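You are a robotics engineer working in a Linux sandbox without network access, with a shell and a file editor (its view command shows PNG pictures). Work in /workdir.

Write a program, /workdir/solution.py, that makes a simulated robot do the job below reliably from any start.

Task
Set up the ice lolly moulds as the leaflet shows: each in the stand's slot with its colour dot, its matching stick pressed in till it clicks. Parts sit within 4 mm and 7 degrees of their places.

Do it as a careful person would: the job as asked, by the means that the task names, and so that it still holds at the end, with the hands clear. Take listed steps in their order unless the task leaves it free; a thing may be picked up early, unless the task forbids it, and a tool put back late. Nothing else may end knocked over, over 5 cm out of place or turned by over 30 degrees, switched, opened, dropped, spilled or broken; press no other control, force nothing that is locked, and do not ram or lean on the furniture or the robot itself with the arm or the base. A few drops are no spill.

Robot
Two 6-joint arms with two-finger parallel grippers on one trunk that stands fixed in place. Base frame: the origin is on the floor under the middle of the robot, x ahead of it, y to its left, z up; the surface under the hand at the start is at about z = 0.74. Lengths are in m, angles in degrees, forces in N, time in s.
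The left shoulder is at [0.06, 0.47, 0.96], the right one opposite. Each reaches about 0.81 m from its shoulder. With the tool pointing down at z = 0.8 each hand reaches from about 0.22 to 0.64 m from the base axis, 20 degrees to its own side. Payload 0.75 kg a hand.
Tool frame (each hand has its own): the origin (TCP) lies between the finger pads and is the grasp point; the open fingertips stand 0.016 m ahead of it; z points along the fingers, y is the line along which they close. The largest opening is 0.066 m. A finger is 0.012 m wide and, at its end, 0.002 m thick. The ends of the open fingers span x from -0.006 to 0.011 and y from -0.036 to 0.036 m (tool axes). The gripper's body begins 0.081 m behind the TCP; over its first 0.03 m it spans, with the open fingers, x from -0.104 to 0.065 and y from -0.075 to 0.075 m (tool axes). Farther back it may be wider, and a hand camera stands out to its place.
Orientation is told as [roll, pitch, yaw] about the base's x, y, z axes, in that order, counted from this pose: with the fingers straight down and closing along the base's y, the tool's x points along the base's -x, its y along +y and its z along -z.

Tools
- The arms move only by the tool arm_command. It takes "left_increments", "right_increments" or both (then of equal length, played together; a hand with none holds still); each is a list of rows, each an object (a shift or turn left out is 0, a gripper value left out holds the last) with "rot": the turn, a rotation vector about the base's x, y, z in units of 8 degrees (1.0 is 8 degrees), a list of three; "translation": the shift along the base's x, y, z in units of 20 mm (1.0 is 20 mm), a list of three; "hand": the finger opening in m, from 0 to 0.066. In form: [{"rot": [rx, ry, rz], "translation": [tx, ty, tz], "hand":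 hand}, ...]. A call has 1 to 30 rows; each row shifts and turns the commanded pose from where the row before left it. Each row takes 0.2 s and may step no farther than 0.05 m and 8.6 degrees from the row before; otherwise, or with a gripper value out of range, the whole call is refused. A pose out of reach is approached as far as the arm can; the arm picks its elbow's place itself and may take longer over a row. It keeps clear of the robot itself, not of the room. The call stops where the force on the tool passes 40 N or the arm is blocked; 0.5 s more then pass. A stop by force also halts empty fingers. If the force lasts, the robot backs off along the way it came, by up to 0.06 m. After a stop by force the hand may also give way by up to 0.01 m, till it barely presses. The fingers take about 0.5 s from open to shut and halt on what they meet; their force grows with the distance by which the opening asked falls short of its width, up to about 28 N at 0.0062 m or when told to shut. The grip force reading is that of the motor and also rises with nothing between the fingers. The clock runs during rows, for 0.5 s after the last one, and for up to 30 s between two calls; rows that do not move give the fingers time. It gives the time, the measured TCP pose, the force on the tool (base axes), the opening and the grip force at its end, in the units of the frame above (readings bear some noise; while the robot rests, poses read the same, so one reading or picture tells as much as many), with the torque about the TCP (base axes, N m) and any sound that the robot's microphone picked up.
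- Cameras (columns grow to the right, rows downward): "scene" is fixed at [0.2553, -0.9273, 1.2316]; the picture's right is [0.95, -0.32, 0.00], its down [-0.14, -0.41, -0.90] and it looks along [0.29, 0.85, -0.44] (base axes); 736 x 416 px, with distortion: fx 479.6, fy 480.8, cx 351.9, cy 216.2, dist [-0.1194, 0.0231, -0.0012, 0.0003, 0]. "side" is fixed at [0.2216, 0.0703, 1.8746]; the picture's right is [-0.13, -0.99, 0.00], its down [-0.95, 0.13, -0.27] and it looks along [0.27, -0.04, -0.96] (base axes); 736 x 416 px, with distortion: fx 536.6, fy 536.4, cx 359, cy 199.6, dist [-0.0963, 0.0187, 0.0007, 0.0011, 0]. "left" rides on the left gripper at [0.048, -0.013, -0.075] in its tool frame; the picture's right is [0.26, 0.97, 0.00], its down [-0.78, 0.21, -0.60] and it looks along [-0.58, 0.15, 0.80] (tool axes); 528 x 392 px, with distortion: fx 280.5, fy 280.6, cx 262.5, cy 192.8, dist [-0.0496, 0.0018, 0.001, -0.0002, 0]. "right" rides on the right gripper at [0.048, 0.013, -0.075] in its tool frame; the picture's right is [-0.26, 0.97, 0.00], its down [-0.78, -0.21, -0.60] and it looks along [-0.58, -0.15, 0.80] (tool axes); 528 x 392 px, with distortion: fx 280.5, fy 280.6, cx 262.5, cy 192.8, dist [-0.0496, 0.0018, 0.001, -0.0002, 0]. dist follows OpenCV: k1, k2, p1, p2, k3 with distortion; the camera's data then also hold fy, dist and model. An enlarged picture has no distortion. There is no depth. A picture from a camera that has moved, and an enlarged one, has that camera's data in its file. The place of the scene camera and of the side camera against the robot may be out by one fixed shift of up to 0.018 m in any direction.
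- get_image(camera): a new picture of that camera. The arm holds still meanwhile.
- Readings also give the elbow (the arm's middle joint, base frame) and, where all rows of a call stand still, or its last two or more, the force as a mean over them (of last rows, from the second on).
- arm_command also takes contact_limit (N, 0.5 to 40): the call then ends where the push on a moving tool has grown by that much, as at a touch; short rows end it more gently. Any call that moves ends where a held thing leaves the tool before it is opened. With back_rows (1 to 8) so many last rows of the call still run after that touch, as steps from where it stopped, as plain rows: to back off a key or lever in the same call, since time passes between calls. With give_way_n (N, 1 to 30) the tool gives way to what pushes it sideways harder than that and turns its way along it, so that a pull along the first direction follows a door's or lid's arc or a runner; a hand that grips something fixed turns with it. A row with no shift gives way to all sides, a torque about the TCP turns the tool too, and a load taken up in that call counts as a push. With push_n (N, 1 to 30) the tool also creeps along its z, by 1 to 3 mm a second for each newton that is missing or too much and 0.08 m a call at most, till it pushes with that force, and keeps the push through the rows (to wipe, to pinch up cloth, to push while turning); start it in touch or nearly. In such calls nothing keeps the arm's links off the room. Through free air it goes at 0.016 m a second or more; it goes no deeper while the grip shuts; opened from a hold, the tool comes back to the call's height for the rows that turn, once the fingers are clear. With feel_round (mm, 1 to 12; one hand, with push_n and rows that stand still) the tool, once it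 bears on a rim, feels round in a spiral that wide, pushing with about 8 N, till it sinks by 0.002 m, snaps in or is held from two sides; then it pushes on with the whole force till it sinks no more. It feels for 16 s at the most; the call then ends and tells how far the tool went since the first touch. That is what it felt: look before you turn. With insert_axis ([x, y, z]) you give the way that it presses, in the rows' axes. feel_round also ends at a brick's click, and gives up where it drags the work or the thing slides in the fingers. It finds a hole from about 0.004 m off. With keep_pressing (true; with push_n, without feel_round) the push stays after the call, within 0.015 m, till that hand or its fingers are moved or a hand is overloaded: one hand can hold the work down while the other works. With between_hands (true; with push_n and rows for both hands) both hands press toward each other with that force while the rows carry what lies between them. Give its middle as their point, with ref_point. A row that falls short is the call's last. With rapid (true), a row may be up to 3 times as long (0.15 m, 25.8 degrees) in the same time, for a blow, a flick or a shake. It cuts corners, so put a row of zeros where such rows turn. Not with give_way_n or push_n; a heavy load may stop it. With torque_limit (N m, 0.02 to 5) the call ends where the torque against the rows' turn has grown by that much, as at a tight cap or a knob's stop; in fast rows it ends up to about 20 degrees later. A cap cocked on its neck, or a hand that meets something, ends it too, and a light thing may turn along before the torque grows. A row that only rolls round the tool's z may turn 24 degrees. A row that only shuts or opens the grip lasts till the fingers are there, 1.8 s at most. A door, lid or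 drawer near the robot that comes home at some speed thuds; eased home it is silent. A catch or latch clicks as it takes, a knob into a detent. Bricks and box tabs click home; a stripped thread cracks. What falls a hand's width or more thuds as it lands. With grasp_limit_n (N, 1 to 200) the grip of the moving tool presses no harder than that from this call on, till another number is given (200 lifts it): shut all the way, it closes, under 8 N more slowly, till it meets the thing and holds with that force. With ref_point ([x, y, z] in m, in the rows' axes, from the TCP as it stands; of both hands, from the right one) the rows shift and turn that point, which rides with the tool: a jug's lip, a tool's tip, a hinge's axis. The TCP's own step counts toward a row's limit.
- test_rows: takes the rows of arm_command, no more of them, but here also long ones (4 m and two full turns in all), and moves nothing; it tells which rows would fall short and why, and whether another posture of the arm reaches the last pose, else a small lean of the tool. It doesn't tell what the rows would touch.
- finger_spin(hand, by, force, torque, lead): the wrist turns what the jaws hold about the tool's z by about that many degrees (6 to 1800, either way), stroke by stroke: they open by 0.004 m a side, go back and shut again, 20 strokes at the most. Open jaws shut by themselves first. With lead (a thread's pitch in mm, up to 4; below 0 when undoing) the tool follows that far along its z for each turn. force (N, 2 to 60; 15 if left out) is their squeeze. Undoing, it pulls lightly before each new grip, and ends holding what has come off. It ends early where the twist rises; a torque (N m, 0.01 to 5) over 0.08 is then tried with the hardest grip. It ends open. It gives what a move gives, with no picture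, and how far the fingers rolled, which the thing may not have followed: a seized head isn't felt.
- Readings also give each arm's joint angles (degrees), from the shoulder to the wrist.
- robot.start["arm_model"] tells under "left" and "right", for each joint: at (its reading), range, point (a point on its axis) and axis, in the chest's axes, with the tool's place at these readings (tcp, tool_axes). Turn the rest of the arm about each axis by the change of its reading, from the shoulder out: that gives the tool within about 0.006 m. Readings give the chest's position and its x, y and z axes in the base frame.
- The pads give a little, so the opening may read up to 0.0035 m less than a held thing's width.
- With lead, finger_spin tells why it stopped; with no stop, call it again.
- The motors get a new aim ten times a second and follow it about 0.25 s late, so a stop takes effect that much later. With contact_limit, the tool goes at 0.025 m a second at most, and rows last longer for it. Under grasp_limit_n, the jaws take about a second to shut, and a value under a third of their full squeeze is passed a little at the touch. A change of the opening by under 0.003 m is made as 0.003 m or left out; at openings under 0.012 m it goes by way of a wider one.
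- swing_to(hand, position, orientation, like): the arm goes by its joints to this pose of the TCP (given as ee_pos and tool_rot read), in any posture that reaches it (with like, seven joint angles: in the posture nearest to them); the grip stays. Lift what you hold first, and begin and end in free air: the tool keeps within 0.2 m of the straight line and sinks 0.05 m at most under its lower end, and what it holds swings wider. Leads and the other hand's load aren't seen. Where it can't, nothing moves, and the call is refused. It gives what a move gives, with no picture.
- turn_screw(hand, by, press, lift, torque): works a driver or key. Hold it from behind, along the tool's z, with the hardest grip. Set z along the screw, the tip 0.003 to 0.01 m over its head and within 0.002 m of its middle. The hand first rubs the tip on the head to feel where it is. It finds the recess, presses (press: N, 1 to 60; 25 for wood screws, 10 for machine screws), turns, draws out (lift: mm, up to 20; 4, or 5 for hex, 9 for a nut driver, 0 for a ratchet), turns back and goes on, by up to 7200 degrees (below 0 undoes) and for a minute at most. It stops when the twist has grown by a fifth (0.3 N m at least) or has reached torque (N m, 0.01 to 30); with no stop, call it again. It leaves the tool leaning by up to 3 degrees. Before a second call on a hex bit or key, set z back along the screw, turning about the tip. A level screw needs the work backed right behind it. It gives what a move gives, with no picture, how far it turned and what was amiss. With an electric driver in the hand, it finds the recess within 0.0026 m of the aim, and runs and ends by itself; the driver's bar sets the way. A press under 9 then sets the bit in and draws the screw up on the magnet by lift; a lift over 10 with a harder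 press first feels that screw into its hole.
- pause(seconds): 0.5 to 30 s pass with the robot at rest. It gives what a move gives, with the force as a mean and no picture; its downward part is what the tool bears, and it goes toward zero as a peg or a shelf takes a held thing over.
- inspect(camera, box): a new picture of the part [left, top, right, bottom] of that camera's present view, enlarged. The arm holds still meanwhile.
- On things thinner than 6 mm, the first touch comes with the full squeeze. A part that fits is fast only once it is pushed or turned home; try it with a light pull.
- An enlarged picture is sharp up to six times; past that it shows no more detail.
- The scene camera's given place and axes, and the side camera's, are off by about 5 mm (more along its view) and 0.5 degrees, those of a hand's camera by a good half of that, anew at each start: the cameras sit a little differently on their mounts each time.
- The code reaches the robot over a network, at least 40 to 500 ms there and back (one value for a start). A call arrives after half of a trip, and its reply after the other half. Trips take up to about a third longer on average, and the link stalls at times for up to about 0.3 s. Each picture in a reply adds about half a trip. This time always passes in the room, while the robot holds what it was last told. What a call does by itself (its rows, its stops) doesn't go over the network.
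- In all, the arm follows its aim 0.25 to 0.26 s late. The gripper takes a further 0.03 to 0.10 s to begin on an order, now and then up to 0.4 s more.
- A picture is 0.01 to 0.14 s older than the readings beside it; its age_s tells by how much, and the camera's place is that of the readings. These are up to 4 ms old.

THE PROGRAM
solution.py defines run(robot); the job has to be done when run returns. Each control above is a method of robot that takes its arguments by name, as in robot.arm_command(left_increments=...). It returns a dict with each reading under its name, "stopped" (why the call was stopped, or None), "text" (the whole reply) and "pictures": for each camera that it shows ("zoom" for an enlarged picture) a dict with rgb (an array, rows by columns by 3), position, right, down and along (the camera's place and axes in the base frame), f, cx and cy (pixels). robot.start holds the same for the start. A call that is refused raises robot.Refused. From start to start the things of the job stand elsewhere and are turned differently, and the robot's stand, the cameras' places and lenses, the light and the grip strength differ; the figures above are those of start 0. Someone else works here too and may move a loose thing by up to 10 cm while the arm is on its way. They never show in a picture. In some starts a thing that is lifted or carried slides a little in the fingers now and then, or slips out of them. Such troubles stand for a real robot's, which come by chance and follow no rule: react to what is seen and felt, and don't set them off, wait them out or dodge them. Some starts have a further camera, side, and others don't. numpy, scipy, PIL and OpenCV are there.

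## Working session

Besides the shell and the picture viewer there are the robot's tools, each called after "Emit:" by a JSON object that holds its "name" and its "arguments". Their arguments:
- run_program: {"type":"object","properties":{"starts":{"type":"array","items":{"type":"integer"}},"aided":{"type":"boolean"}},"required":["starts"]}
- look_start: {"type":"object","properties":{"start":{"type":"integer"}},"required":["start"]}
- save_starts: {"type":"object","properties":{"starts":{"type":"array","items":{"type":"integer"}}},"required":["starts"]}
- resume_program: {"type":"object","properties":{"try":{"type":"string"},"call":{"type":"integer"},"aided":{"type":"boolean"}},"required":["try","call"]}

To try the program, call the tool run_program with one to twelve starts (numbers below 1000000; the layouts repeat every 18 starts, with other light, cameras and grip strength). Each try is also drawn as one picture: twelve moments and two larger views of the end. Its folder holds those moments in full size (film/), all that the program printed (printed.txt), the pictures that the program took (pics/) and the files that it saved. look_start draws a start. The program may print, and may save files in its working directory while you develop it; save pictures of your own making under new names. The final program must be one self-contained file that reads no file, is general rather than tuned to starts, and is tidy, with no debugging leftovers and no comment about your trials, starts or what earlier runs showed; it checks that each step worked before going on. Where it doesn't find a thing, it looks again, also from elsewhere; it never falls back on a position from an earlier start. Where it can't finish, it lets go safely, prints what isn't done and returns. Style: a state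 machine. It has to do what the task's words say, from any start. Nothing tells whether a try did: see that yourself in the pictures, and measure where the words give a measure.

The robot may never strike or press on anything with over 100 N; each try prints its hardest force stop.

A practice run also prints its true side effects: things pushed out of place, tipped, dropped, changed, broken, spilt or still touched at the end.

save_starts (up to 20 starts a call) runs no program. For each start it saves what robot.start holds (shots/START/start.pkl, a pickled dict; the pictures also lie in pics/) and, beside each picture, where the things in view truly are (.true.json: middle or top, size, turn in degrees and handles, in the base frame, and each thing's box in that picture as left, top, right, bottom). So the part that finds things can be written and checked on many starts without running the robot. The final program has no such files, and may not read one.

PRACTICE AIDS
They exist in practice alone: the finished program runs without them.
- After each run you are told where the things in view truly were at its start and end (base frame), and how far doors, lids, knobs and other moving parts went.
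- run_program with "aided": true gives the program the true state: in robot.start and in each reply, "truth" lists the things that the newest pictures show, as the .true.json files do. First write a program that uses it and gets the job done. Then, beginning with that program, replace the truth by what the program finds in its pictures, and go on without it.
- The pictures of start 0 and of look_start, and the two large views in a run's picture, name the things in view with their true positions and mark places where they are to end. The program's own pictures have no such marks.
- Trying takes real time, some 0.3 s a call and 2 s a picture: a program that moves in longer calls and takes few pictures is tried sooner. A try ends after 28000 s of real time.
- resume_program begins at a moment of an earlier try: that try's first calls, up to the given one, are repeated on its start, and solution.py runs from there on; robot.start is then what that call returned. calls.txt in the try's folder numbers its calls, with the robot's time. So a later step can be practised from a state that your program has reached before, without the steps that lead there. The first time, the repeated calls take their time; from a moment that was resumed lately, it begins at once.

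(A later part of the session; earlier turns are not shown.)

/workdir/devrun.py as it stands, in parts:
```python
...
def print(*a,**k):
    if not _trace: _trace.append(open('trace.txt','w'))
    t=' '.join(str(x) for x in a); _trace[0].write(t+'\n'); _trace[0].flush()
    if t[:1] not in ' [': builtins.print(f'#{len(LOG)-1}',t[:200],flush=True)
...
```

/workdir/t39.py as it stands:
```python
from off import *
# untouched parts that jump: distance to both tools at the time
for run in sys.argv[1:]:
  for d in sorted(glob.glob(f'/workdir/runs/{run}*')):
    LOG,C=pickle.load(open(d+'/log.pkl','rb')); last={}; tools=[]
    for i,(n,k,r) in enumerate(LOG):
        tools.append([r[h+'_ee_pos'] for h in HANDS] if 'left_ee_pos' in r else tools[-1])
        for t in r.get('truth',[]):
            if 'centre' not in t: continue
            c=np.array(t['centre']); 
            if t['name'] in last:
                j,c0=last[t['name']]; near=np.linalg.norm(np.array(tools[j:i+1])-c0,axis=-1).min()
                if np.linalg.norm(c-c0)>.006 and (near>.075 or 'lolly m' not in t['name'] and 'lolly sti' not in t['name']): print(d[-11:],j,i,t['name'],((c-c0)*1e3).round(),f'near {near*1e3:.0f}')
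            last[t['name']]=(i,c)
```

View /workdir/runs/040_start230/film.png

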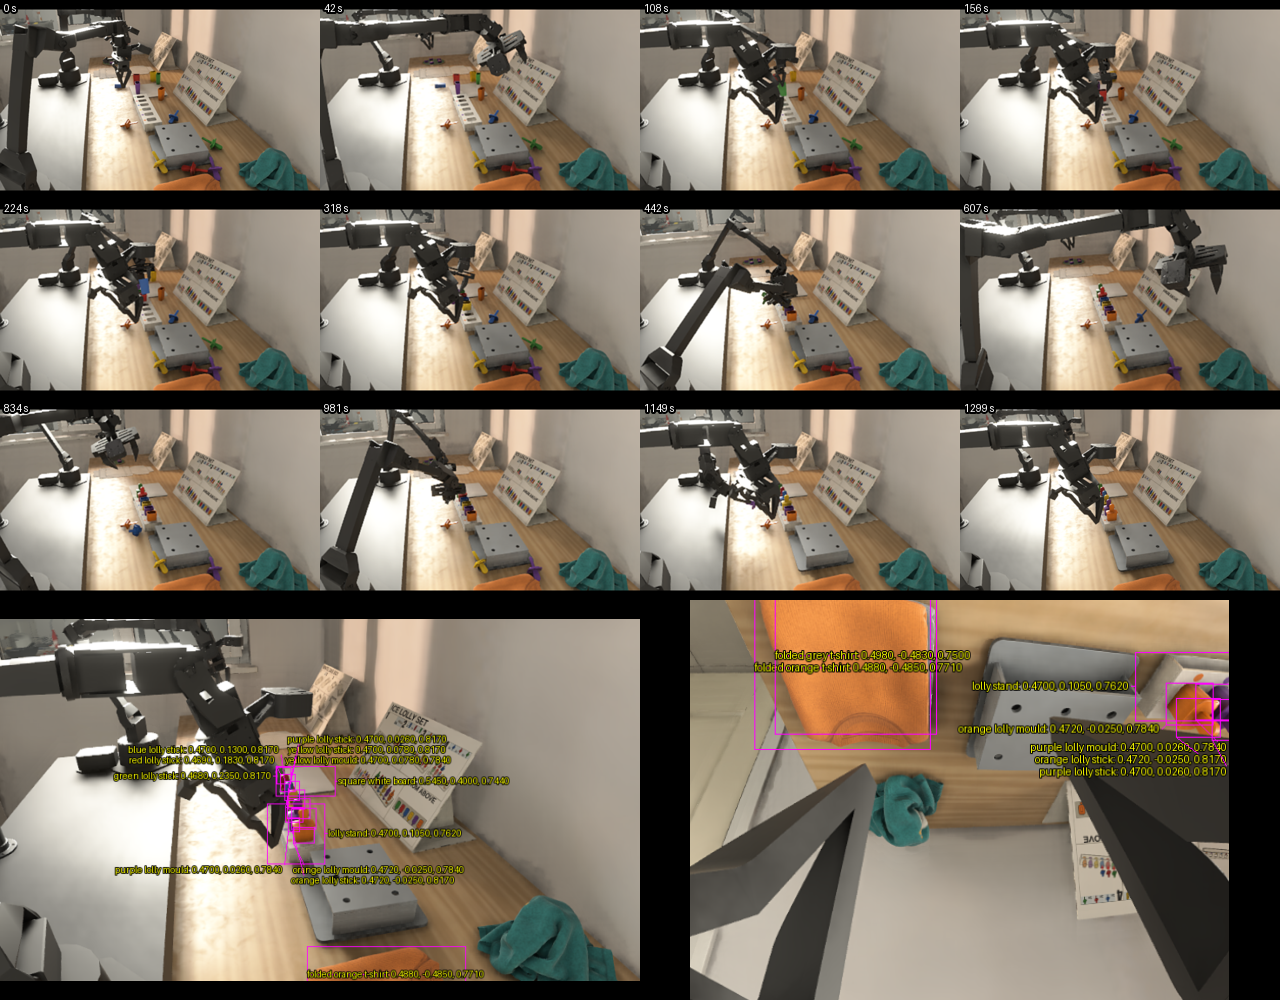

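View /workdir/pics/ends.png

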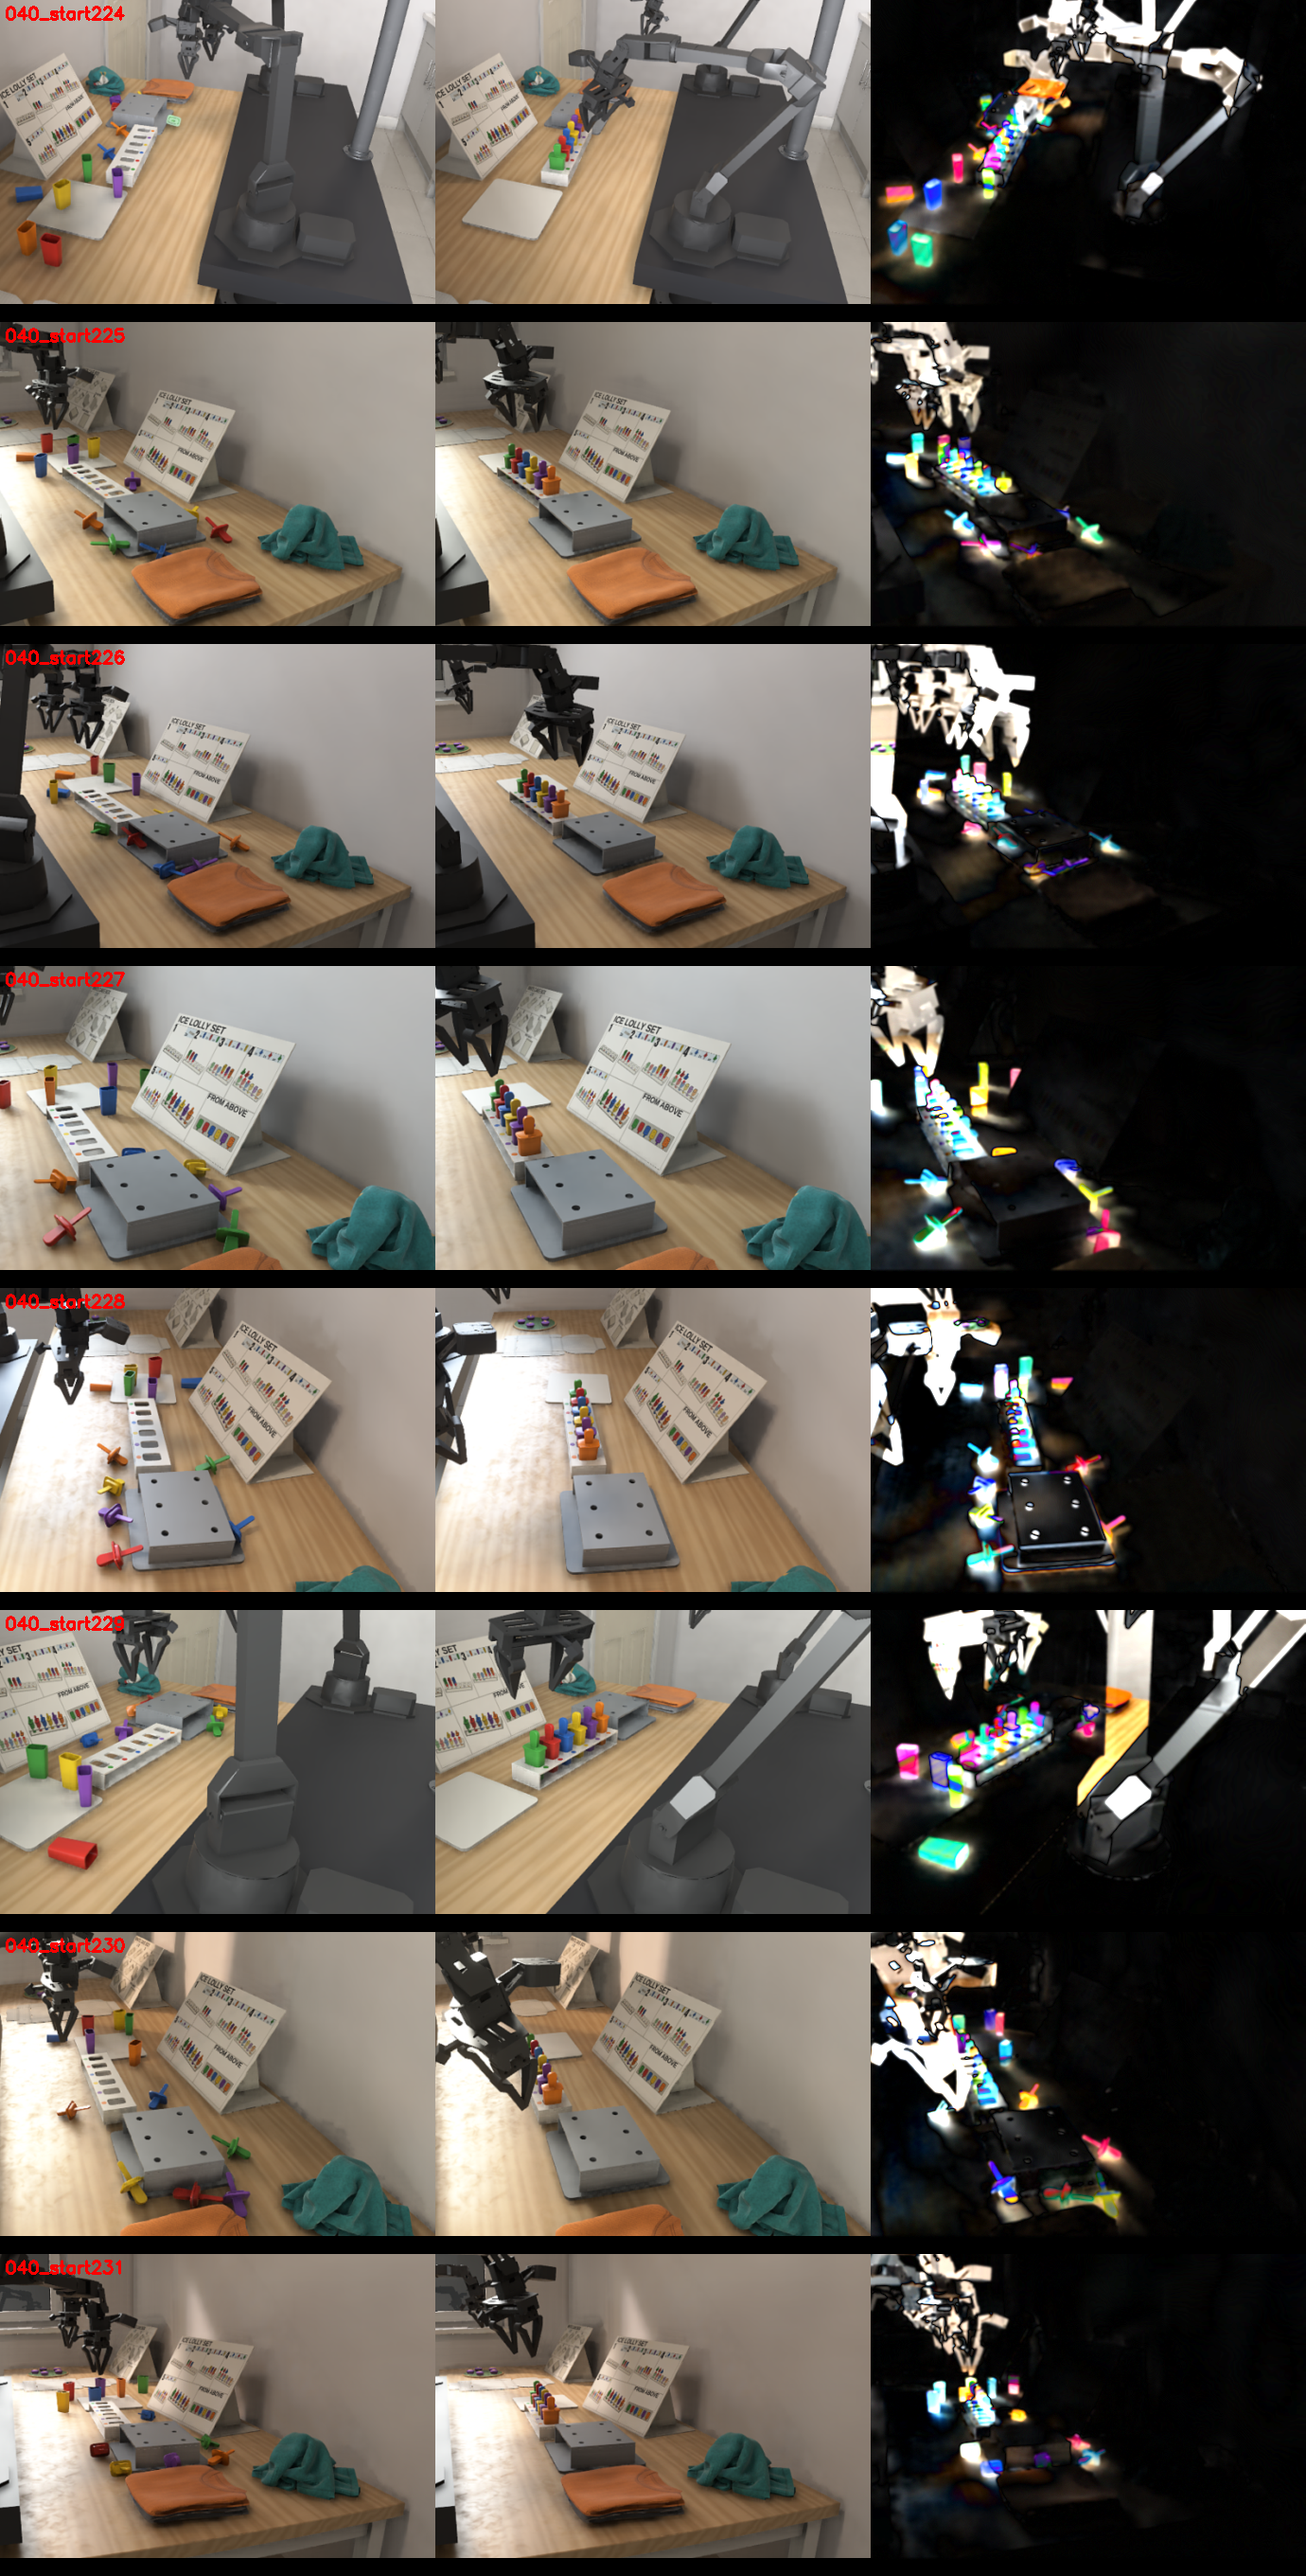

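```bash
cd /workdir && tail -4 runs/040_start230/calls.txt | cut -c1-250; grep -n "left the tool" runs/040_start230/calls.txt | cut -c1-250; grep -c click runs/040_start*/calls.txt; sed -n '/^class Job/,$p' solution.py
```

```text
772 1290.8 s get_image
773 1293.1 s arm_command
774 1293.1 s get_image
775 1298.7 s arm_command
runs/040_start224/calls.txt:0
runs/040_start225/calls.txt:0
runs/040_start226/calls.txt:0
runs/040_start227/calls.txt:0
runs/040_start228/calls.txt:0
runs/040_start229/calls.txt:0
runs/040_start230/calls.txt:0
runs/040_start231/calls.txt:0
class Job:
    """The state machine: each state is a method that does one step, checks it and gives the next state."""

    def __init__(self, robot):
        self.robot, self.world = robot, World()
        self.arms = {hand: Arm(robot, hand) for hand in HANDS}
        self.navigator = Navigator(self.world, self.arms)
        self.scout = Scout(self.world, self.arms, self.navigator)
        self.planner = self.part = self.arm = self.outlook = self.reach = self.planned_hold = self.target = None
        self.errands, self.setbacks, self.checks = [], 0, 0

    def run(self):
        state = self.survey
        while state:
            try:
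                state = state()
            except (Setback, self.robot.Refused, ValueError, IndexError, cv2.error) as trouble:
                state = self.after(trouble, state)

    def after(self, trouble, state):
        """The state that follows a failed one."""
        print(f"{self.part or 'job'}, {state.__name__}: {trouble}")
        if self.part:
            self.part.setbacks += 1
        if not self.part or self.part.setbacks > PATIENCE or state == self.recover:
            self.setbacks += 1
        if state in (self.finish, self.let_go):
            return self.let_go if state == self.finish else self.report
        return self.recover if self.setbacks < PATIENCE else self.finish

    def due(self):
        """The parts that are left of the first unfinished step, those that gave little trouble first."""
        for step in self.world.steps():
            left = [part for part in step if not part.seated and part.setbacks < PATIENCE
                    and (part.kind == "mould" or self.world.partner(part).seated)]
            if left:
                return sorted(left, key=lambda part: part.setbacks // 3)
        return []

    def may_seat(self, part):
        return part in self.due() and part not in self.errands

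    def plan(self, part):
        self.part, self.outlook = part, self.planner.outlook(part, self.may_seat(part))
        self.reach = self.planner.pick(part, self.outlook)
        return self.reach and self.reach.cost < HOPELESS

    def crooked(self, part):
        rim = pose(p=(0, 0, {"mould": 0.0375, "stick": 0.005}[part.kind]))
        distance, angle = mismatch(part.T @ rim, self.world.goal(part) @ rim)
        return distance > 3.5 or angle > 5.5

    def tool_for(self, T):
        """The tool pose, near the present one, that brings the held part to pose T."""
        return like(T, self.arm.T @ self.arm.in_hand) @ inverse(self.arm.in_hand)

    def check_grip(self, shot):
        if not self.scout.seen_in_hand(shot, self.arm) or mismatch(self.planned_hold, self.arm.in_hand)[1] > 10:
            raise Setback("it has shifted in the fingers")

    def marks(self, part):
        """Points that a picture should show to tell where the part's place in the stand is."""
        world, slot = self.world, self.world.order.index(part.colour)
        dots = apply(world.stand, DOTS[max(slot - 1, 0):slot + 2])
        if part.seated:
            return np.vstack([corners("seated " + part.kind, world.goal(part)), dots])
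        return np.vstack([apply(world.goal(part), ring(15, 23, 0, 8)), dots, dots, dots])

    # ---- states

    def survey(self):
        """Find the stand, the parts and what else is on the table."""
        self.scout.survey()
        self.planner = Planner(self.world, self.arms)
        self.errands = self.planner.hemmed_in()
        return self.choose

    def choose(self):
        """Find missing parts, then fetch those that would get hemmed in, then follow the leaflet."""
        for self.part in self.world.parts.values():
            if self.part.T is None and self.part.setbacks < PATIENCE:
                return self.search
        self.errands = [part for part in self.errands if part.T is not None and part.setbacks < 3]
        due = self.due()
        if not due:
            self.part = None
            return self.check
        if any(self.plan(part) for part in self.errands + due):
            return self.approach
        self.part = part = due[0]
        self.errands = [other for other in self.world.loose() if other is not part and not other.stops
                        and min(apart(other.T, T)[0] for T in (part.T, self.world.goal(part))) < 120]
        if not self.errands:
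            part.lose(part.T)
        raise Setback("there is no way to take it")

    def search(self):
        """Look for a part that has not been found yet, or has gone from where it was."""
        if not self.scout.locate(self.part):
            self.part.setbacks += 2
            raise Setback("it is not to be seen")
        return self.choose

    def approach(self):
        """Take a good look at the part, then bring the open fingers in front of it."""
        part, self.arm = self.part, self.reach.arm
        self.navigator.make_room_for(self.arm)
        shot = self.scout.view_of(self.arm, part, corners(part.kind, part.T), self.reach.off())
        if not self.scout.recognised(shot, part):
            part.lose(part.T)
            raise Setback("it does not lie as expected")
        part.studied = False
        self.reach = self.planner.pick(part, self.outlook, [self.arm.hand])
        if not self.reach:
            raise Setback("this hand cannot take it")
        self.navigator.travel(self.arm, self.reach.off(), self.reach.opening)
        return self.grasp

    def grasp(self):
        """See that the part is still there, take it and lift it clear."""
        arm, part, reach, planned = self.arm, self.part, self.reach, self.part.T
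        if not self.scout.still_there(arm.look(), part):
            part.lose(part.T)
            raise Setback("it has been moved")
        reach.T = part.T @ inverse(planned) @ reach.T
        part.tried.append(reach.T)
        arm.glide(reach.off(0.035))
        arm.ease_to(reach.T, reach.away)
        arm.settle(reach.T)
        self.shut_on(arm, part.T, reach.grasp)
        arm.glide(*self.planner.way_out(arm))
        return self.carry

    def shut_on(self, arm, T, grasp):
        """Shut the fingers on the part at pose T and check that they meet something of its width."""
        arm.grip(0, SQUEEZE[grasp.feature])
        thickness = next(feature[4] for feature in FEATURES[self.part.kind] if feature[0] == grasp.feature) * MM
        if not max(thickness - 0.006, 0.0005) < arm.opening < grasp.width + 0.008:
            raise Setback("the fingers have not got it")
        arm.hold(self.part, T)

    def carry(self):
        """See how the part lies in the fingers and choose where it goes next."""
        arm, part, planner = self.arm, self.part, self.planner
        if not self.scout.seen_in_hand(arm.look(), arm):
            if arm.opening < 0.0005:
                raise Setback("it has left the fingers")
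            if not self.scout.seen_in_hand(self.scout.view(arm, home_of(arm)), arm):
                return self.put_back
        if self.navigator.gaps(arm, arm.q[None])[0] < 0.002:
            arm.glide(*planner.way_out(arm))
        grasp, outlook, self.planned_hold = grasp_of(arm), self.outlook, arm.in_hand
        costs = planner.lay_costs(arm, part, outlook.stops, grasp)[..., 0]
        costs += np.minimum(outlook.lying, HOPELESS)[:, None]
        stop, turn = best_of(costs)
        options = [(costs[stop, turn], self.set_down, outlook.stops[stop] @ HALF_TURN[turn] @ grasp.T[0])]
        if self.may_seat(part):
            costs = planner.seat_costs(arm, part, grasp)[:, 0]
            options.append((costs.min(), self.aim, self.world.goal(part) @ HALF_TURN[costs.argmin()] @ grasp.T[0]))
            if grasp.feature[0] == "blade":
                cost, *meeting = planner.meeting(arm)
                options.append((cost, self.hand_over, meeting))
        cost, state, self.target = min(options, key=lambda option: option[0])
        return state if np.isfinite(cost) else self.put_back

    def set_down(self):
        """Leave the part on the free table in front, to take it again in a better grasp."""
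        arm, part, stop = self.arm, self.part, self.target @ self.arm.in_hand
        self.navigator.make_room_for(arm)
        self.navigator.travel(arm, shifted(self.target, 0.03 * UP))
        self.check_grip(arm.look())
        part.stops += 1
        part.setbacks += part.stops > 2
        self.errands = [other for other in self.errands if other is not part]
        return self.leave(self.tool_for(stop))

    def put_back(self):
        """With nowhere to take the part in this grasp, lower it as it is onto a free place and start afresh."""
        arm, part = self.arm, self.part
        part.setbacks += 1
        turns = (about(2, np.arange(0, 360, 30)) @ (arm.T @ arm.in_hand)[:3, :3])[:, None]
        poses = resting(part.kind, turns, np.unique(self.outlook.stops[:, :3, 3] * [1, 1, 0], axis=0)).reshape(-1, 4, 4)
        poses = np.vstack([shifted(poses, height * UP) for height in (0, 0.015, 0.03)])
        costs = self.planner.lay_costs(arm, part, poses, grasp_of(arm))[:, 0, 0] + 200 * poses[:, 2, 3]
        self.navigator.make_room_for(arm)
        self.navigator.travel(arm, shifted(poses[costs.argmin()], 0.03 * UP) @ inverse(arm.in_hand))
        self.leave(self.tool_for(poses[costs.argmin()]))
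        part.lose(part.T)
        return self.choose

    def leave(self, T):
        """Lower the tool to T, let go and back off."""
        arm = self.arm
        arm.glide(shifted(T, 0.001 * UP), step=6)
        self.part.T, arm.held = arm.T @ arm.in_hand, None
        arm.grip(arm.opening + PLAY)
        arm.glide(backed(arm.T))
        return self.choose

    def hand_over(self):
        """Hold the stick out by its blade; the other hand takes it by its handle."""
        giver, taker, (meeting, take) = self.arm, self.arms[OTHER[self.arm.hand]], self.target
        grasp = self.planner.takes[np.argmin([mismatch(inverse(take) @ T, np.eye(4))[1] for T in self.planner.takes.T])]

        def taking(short):
            T = backed(giver.T @ giver.in_hand @ take, np.array([[short], [0]]))
            balls = arm_balls(taker, taker.joints(T), grasp.opening())
            if not (clearance(balls, self.world.boxes(self.part)).min() > 0.005 and gap_between(
                    balls, placed(giver.T, hand_balls(giver.hand, giver.opening))).min() > 0):
                raise Setback("it lies badly for the other hand")
            return T[0]

        self.navigator.park(taker)
        self.navigator.travel(giver, meeting)
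        self.scout.seen_in_hand(giver.look(), giver)
        self.navigator.travel(taker, taking(0.08), grasp.opening())
        for short, spread in ((0.035, 5), (0.016, 3)):
            if not self.scout.seen_in_hand(taker.look(), giver, ([spread] * 3, [spread] * 3)):
                raise Setback("the taking hand does not see it")
            taker.glide(taking(short))
        taker.ease_to(taking(0), -taker.T[:3, 2])
        self.shut_on(taker, giver.T @ giver.in_hand, grasp)
        self.arm, giver.held = taker, None
        giver.grip(giver.opening + PLAY)
        giver.glide(backed(giver.T, 0.06))
        taker.take(giver.reply)
        return self.carry

    def aim(self):
        """Hold the part over the stand where both it and its place can be seen, then right over its place."""
        arm, part, world = self.arm, self.part, self.world
        mould, height = world.parts["mould", part.colour], ENTRY[part.kind]
        self.navigator.make_room_for(arm)
        shot = self.scout.view_of(arm, mould, self.marks(mould), shifted(self.target, (height + 0.01) * UP))
        stand_seen = self.scout.stand_seen(shot)
        self.check_grip(shot)
        if part is mould and not stand_seen:
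            self.scout.find_stand()
        elif part is not mould and not self.scout.seen_in_slot(shot, mould):
            self.scout.confirm(mould)
        self.target = world.goal(part)
        if part is not mould:
            rim = apply(mould.T, RIM).mean(0)
            self.target = pose(about(2, heading(mould.T[:, 0])), rim - FLANGE.mean(0))
        if np.isnan(arm.line(shifted(self.tool_for(self.target), height * UP), self.tool_for(self.target))).any():
            raise Setback("its place is out of reach in this grasp")
        self.navigator.make_room_for(arm)
        self.navigator.travel(arm, shifted(self.tool_for(self.target), height * UP))
        return self.insert

    def insert(self):
        """Lower the part into its place. Where it lands on the edge, lift it and try a little to the side."""
        arm, kind = self.arm, self.part.kind
        self.check_grip(arm.look())
        arm.heard_click, aimed = False, self.target
        arm.glide(shifted(self.tool_for(aimed), ENTRY[kind] * UP))
        for hop in HOPS:
            self.target = shifted(aimed, hop)
            T = self.tool_for(self.target)
            arm.ease_to(shifted(T, GATE[kind] * UP))
            arm.glide(shifted(T, INSIDE[kind] * UP), step=4)
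            if arm.heard_click or arm.T[2, 3] < T[2, 3] + INSIDE[kind] + 0.004:
                return self.press if kind == "stick" else self.lower
            arm.glide(shifted(T, (GATE[kind] + 0.016) * UP))
            self.check_grip(arm.look())
        raise Setback("it does not go in")

    def lower(self):
        """Take the part down the rest of the way and check that it has got there."""
        T = self.tool_for(self.target)
        self.arm.glide(shifted(T, 0.001 * UP), step=6)
        if self.arm.T[2, 3] > T[2, 3] + 0.007:
            raise Setback("it does not go down")
        return self.release

    def press(self):
        """Press the stick down harder and harder until it clicks."""
        arm, T = self.arm, self.tool_for(self.target)
        for force in PRESS_FORCES:
            if not arm.heard_click:
                try:
                    arm.press(T, force)
                except Stopped:
                    break
        if not arm.heard_click:
            raise Setback("it does not click")
        return self.release

    def release(self):
        """Let go of the part in its place and back off."""
        arm = self.arm
        arm.relax()
        self.part.T, arm.held = arm.T @ arm.in_hand, None
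        arm.grip(arm.opening + SEAT_PLAY + 0.001)
        arm.glide(backed(arm.T))
        return self.verify

    def verify(self):
        """See that the part is in its place and upright."""
        arm, part = self.arm, self.part
        part.seated = True
        shot = self.scout.view_of(arm, part, self.marks(part), shifted(arm.T, 0.02 * UP))
        if not (self.scout.stand_seen(shot) and self.scout.seen_in_slot(shot, part)):
            self.scout.confirm(part)
        if self.crooked(part) and part.setbacks < PATIENCE:
            part.setbacks += 1
            return self.straighten
        return self.choose

    def straighten(self):
        """Take hold of a part that is crooked in the stand and set it upright."""
        part, world, planner = self.part, self.world, self.planner
        grasps = planner.square[part.kind]
        costs = np.array([planner.seat_costs(arm, part, grasps) + planner.lay_costs(
            arm, part, like(part.T, world.goal(part))[None], grasps, SEAT_PLAY)[0] for arm in self.arms.values()])
        hand, turn, k = best_of(costs)
        if not np.isfinite(costs.min()):
            raise Setback("no hand gets at it")
        self.arm = arm = self.arms[HANDS[hand]]

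        def taking():
            return like(part.T, world.goal(part)) @ HALF_TURN[turn] @ grasps.T[k]

        self.navigator.make_room_for(arm)
        shot = self.scout.view_of(arm, part, self.marks(part), backed(taking()))
        self.scout.stand_seen(shot)
        if not self.scout.seen_in_slot(shot, part):
            return self.verify
        self.navigator.travel(arm, backed(taking()), planner.widest(arm, part, taking(), grasps[k]))
        arm.ease_to(taking(), -taking()[:3, 2])
        self.shut_on(arm, part.T, grasps[k])
        self.target = world.goal(part)
        arm.glide(shifted(arm.T, 0.003 * UP), shifted(self.tool_for(self.target), 0.005 * UP), step=3)
        arm.settle(shifted(self.tool_for(self.target), 0.005 * UP))
        return self.lower

    def recover(self):
        """See what the hands hold after a setback, get them into free air and go on."""
        reply = self.robot.pause(seconds=1.0)
        for arm in self.arms.values():
            arm.take(reply)
            if arm.held and (arm.opening < 0.0005 or (
                    reply[arm.hand + "_finger_force"] < 2 and not self.scout.seen_in_hand(arm.look(), arm))):
                arm.held.lose(levelled(arm.T, TABLE + 0.025))
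                arm.held = None
        for arm in sorted(self.arms.values(), key=lambda arm: arm.held is not None):
            if self.navigator.gaps(arm, arm.q[None])[0] < 0.01:
                arm.relax()
                if arm.held:
                    arm.glide(*self.planner.way_out(arm))
                else:
                    arm.grip(arm.opening + PLAY)
                    if not np.isnan(arm.joints(backed(arm.T))).any():
                        arm.glide(backed(arm.T))
        for self.arm in self.arms.values():
            if self.arm.held:
                return self.carry
        return self.choose if self.planner else self.survey

    def check(self):
        """Look over the finished stand with each hand and straighten what has been pushed crooked."""
        self.checks += 1
        for self.arm, colours in zip(self.arms.values(), (self.world.order[:3], self.world.order[3:])):
            shots = self.scout.stand_views(self.arm, self.world.stand[:3, 3])
            for colour in colours:
                mould, stick = (self.world.parts[kind, colour] for kind in SOLIDS)
                part, verdicts = stick if stick.seated else mould, []
                for shot in shots if part.seated else ():
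                    if self.scout.stand_seen(shot) and self.scout.seen_in_slot(shot, part):
                        verdicts.append(self.crooked(part))
                if part.seated and 2 * sum(verdicts) >= len(verdicts) and self.checks < PATIENCE:
                    self.part = part
                    return self.straighten
        return self.finish

    def finish(self):
        """Leave whatever is still held on the table and take both hands clear."""
        for self.arm in self.arms.values():
            if self.arm.held:
                self.part = self.arm.held
                self.put_back()
        for arm in self.arms.values():
            self.navigator.park(arm)
        return self.report

    def let_go(self):
        """With no free way to the table, lower what is held until it touches and open the fingers there."""
        for arm in self.arms.values():
            if arm.held:
                height, arm.held = lowest(arm.held.kind, arm.T @ arm.in_hand) - TABLE, None
                with contextlib.suppress(Stopped):
                    arm.glide(shifted(arm.T, -height * UP), contact_limit=20)
                arm.grip(arm.opening + PLAY)
                arm.glide(backed(arm.T))
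        return self.report

    def report(self):
        """Print what is not done."""
        left = [str(part) for part in self.world.parts.values() if not part.seated or self.crooked(part)]
        print("Not done: " + ", ".join(left) if left else "All six moulds and sticks are in place.")


def run(robot):
    Job(robot).run()
```

```bash
cd /workdir && cat pc.py; ls runs/040_start230/film runs/040_start228/film; grep -n "pause" runs/040_start230/calls.txt runs/040_start228/calls.txt runs/040_start231/calls.txt; ls runs/040_start230/pics | wc -l; python - <<'EOF'
import pickle,glob
# true drainer place at the start of layout 12 in earlier aided logs
for f in sorted(glob.glob('runs/*_start210/log.pkl'))[:1]+sorted(glob.glob('runs/*_start12/log.pkl'))[-1:]:
    print(f)
EOF
python t39.py 037_start210 2>&1 | tail -5
```

```text
import glob,cv2,sys,numpy as np
run=sys.argv[1]; lo,hi=int(sys.argv[2]),int(sys.argv[3])
L=[l.split() for l in open(f'/workdir/runs/{run}/calls.txt')]
idx=[int(l[0]) for l in L if l[-1]=='get_image']
F=sorted(f for f in glob.glob(f'/workdir/runs/{run}/pics/*.png') if not f.split('/')[-1].startswith('000'))
out=[]
for k,c in enumerate(idx):
    if lo<=c<=hi:
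        im=cv2.resize(cv2.imread(F[k]),(396,294),interpolation=cv2.INTER_AREA); cv2.putText(im,f'{c} '+F[k].split('_')[-1],(5,20),0,.6,(0,0,255),2); out.append(im)
while len(out)%4: out.append(out[0]*0)
cv2.imwrite('/workdir/pics/x.png',np.vstack([np.hstack(out[i:i+4]) for i in range(0,len(out),4)])); print(len(out))
runs/040_start228/film:
00_0s.png
01_40s.png
02_104s.png
03_153s.png
04_223s.png
05_312s.png
06_437s.png
07_606s.png
08_835s.png
09_978s.png
10_1155s.png
11_1343s.png

runs/040_start230/film:
00_0s.png
01_42s.png
02_108s.png
03_156s.png
04_224s.png
05_318s.png
06_442s.png
07_607s.png
08_834s.png
09_981s.png
10_1149s.png
11_1299s.png
runs/040_start230/calls.txt:356:356 574.3 s pause
runs/040_start228/calls.txt:271:271 474.6 s pause
runs/040_start228/calls.txt:564:564 994.3 s pause
runs/040_start231/calls.txt:412:412 692.1 s pause
438
runs/037_start210/log.pkl
runs/029_start12/log.pkl
```

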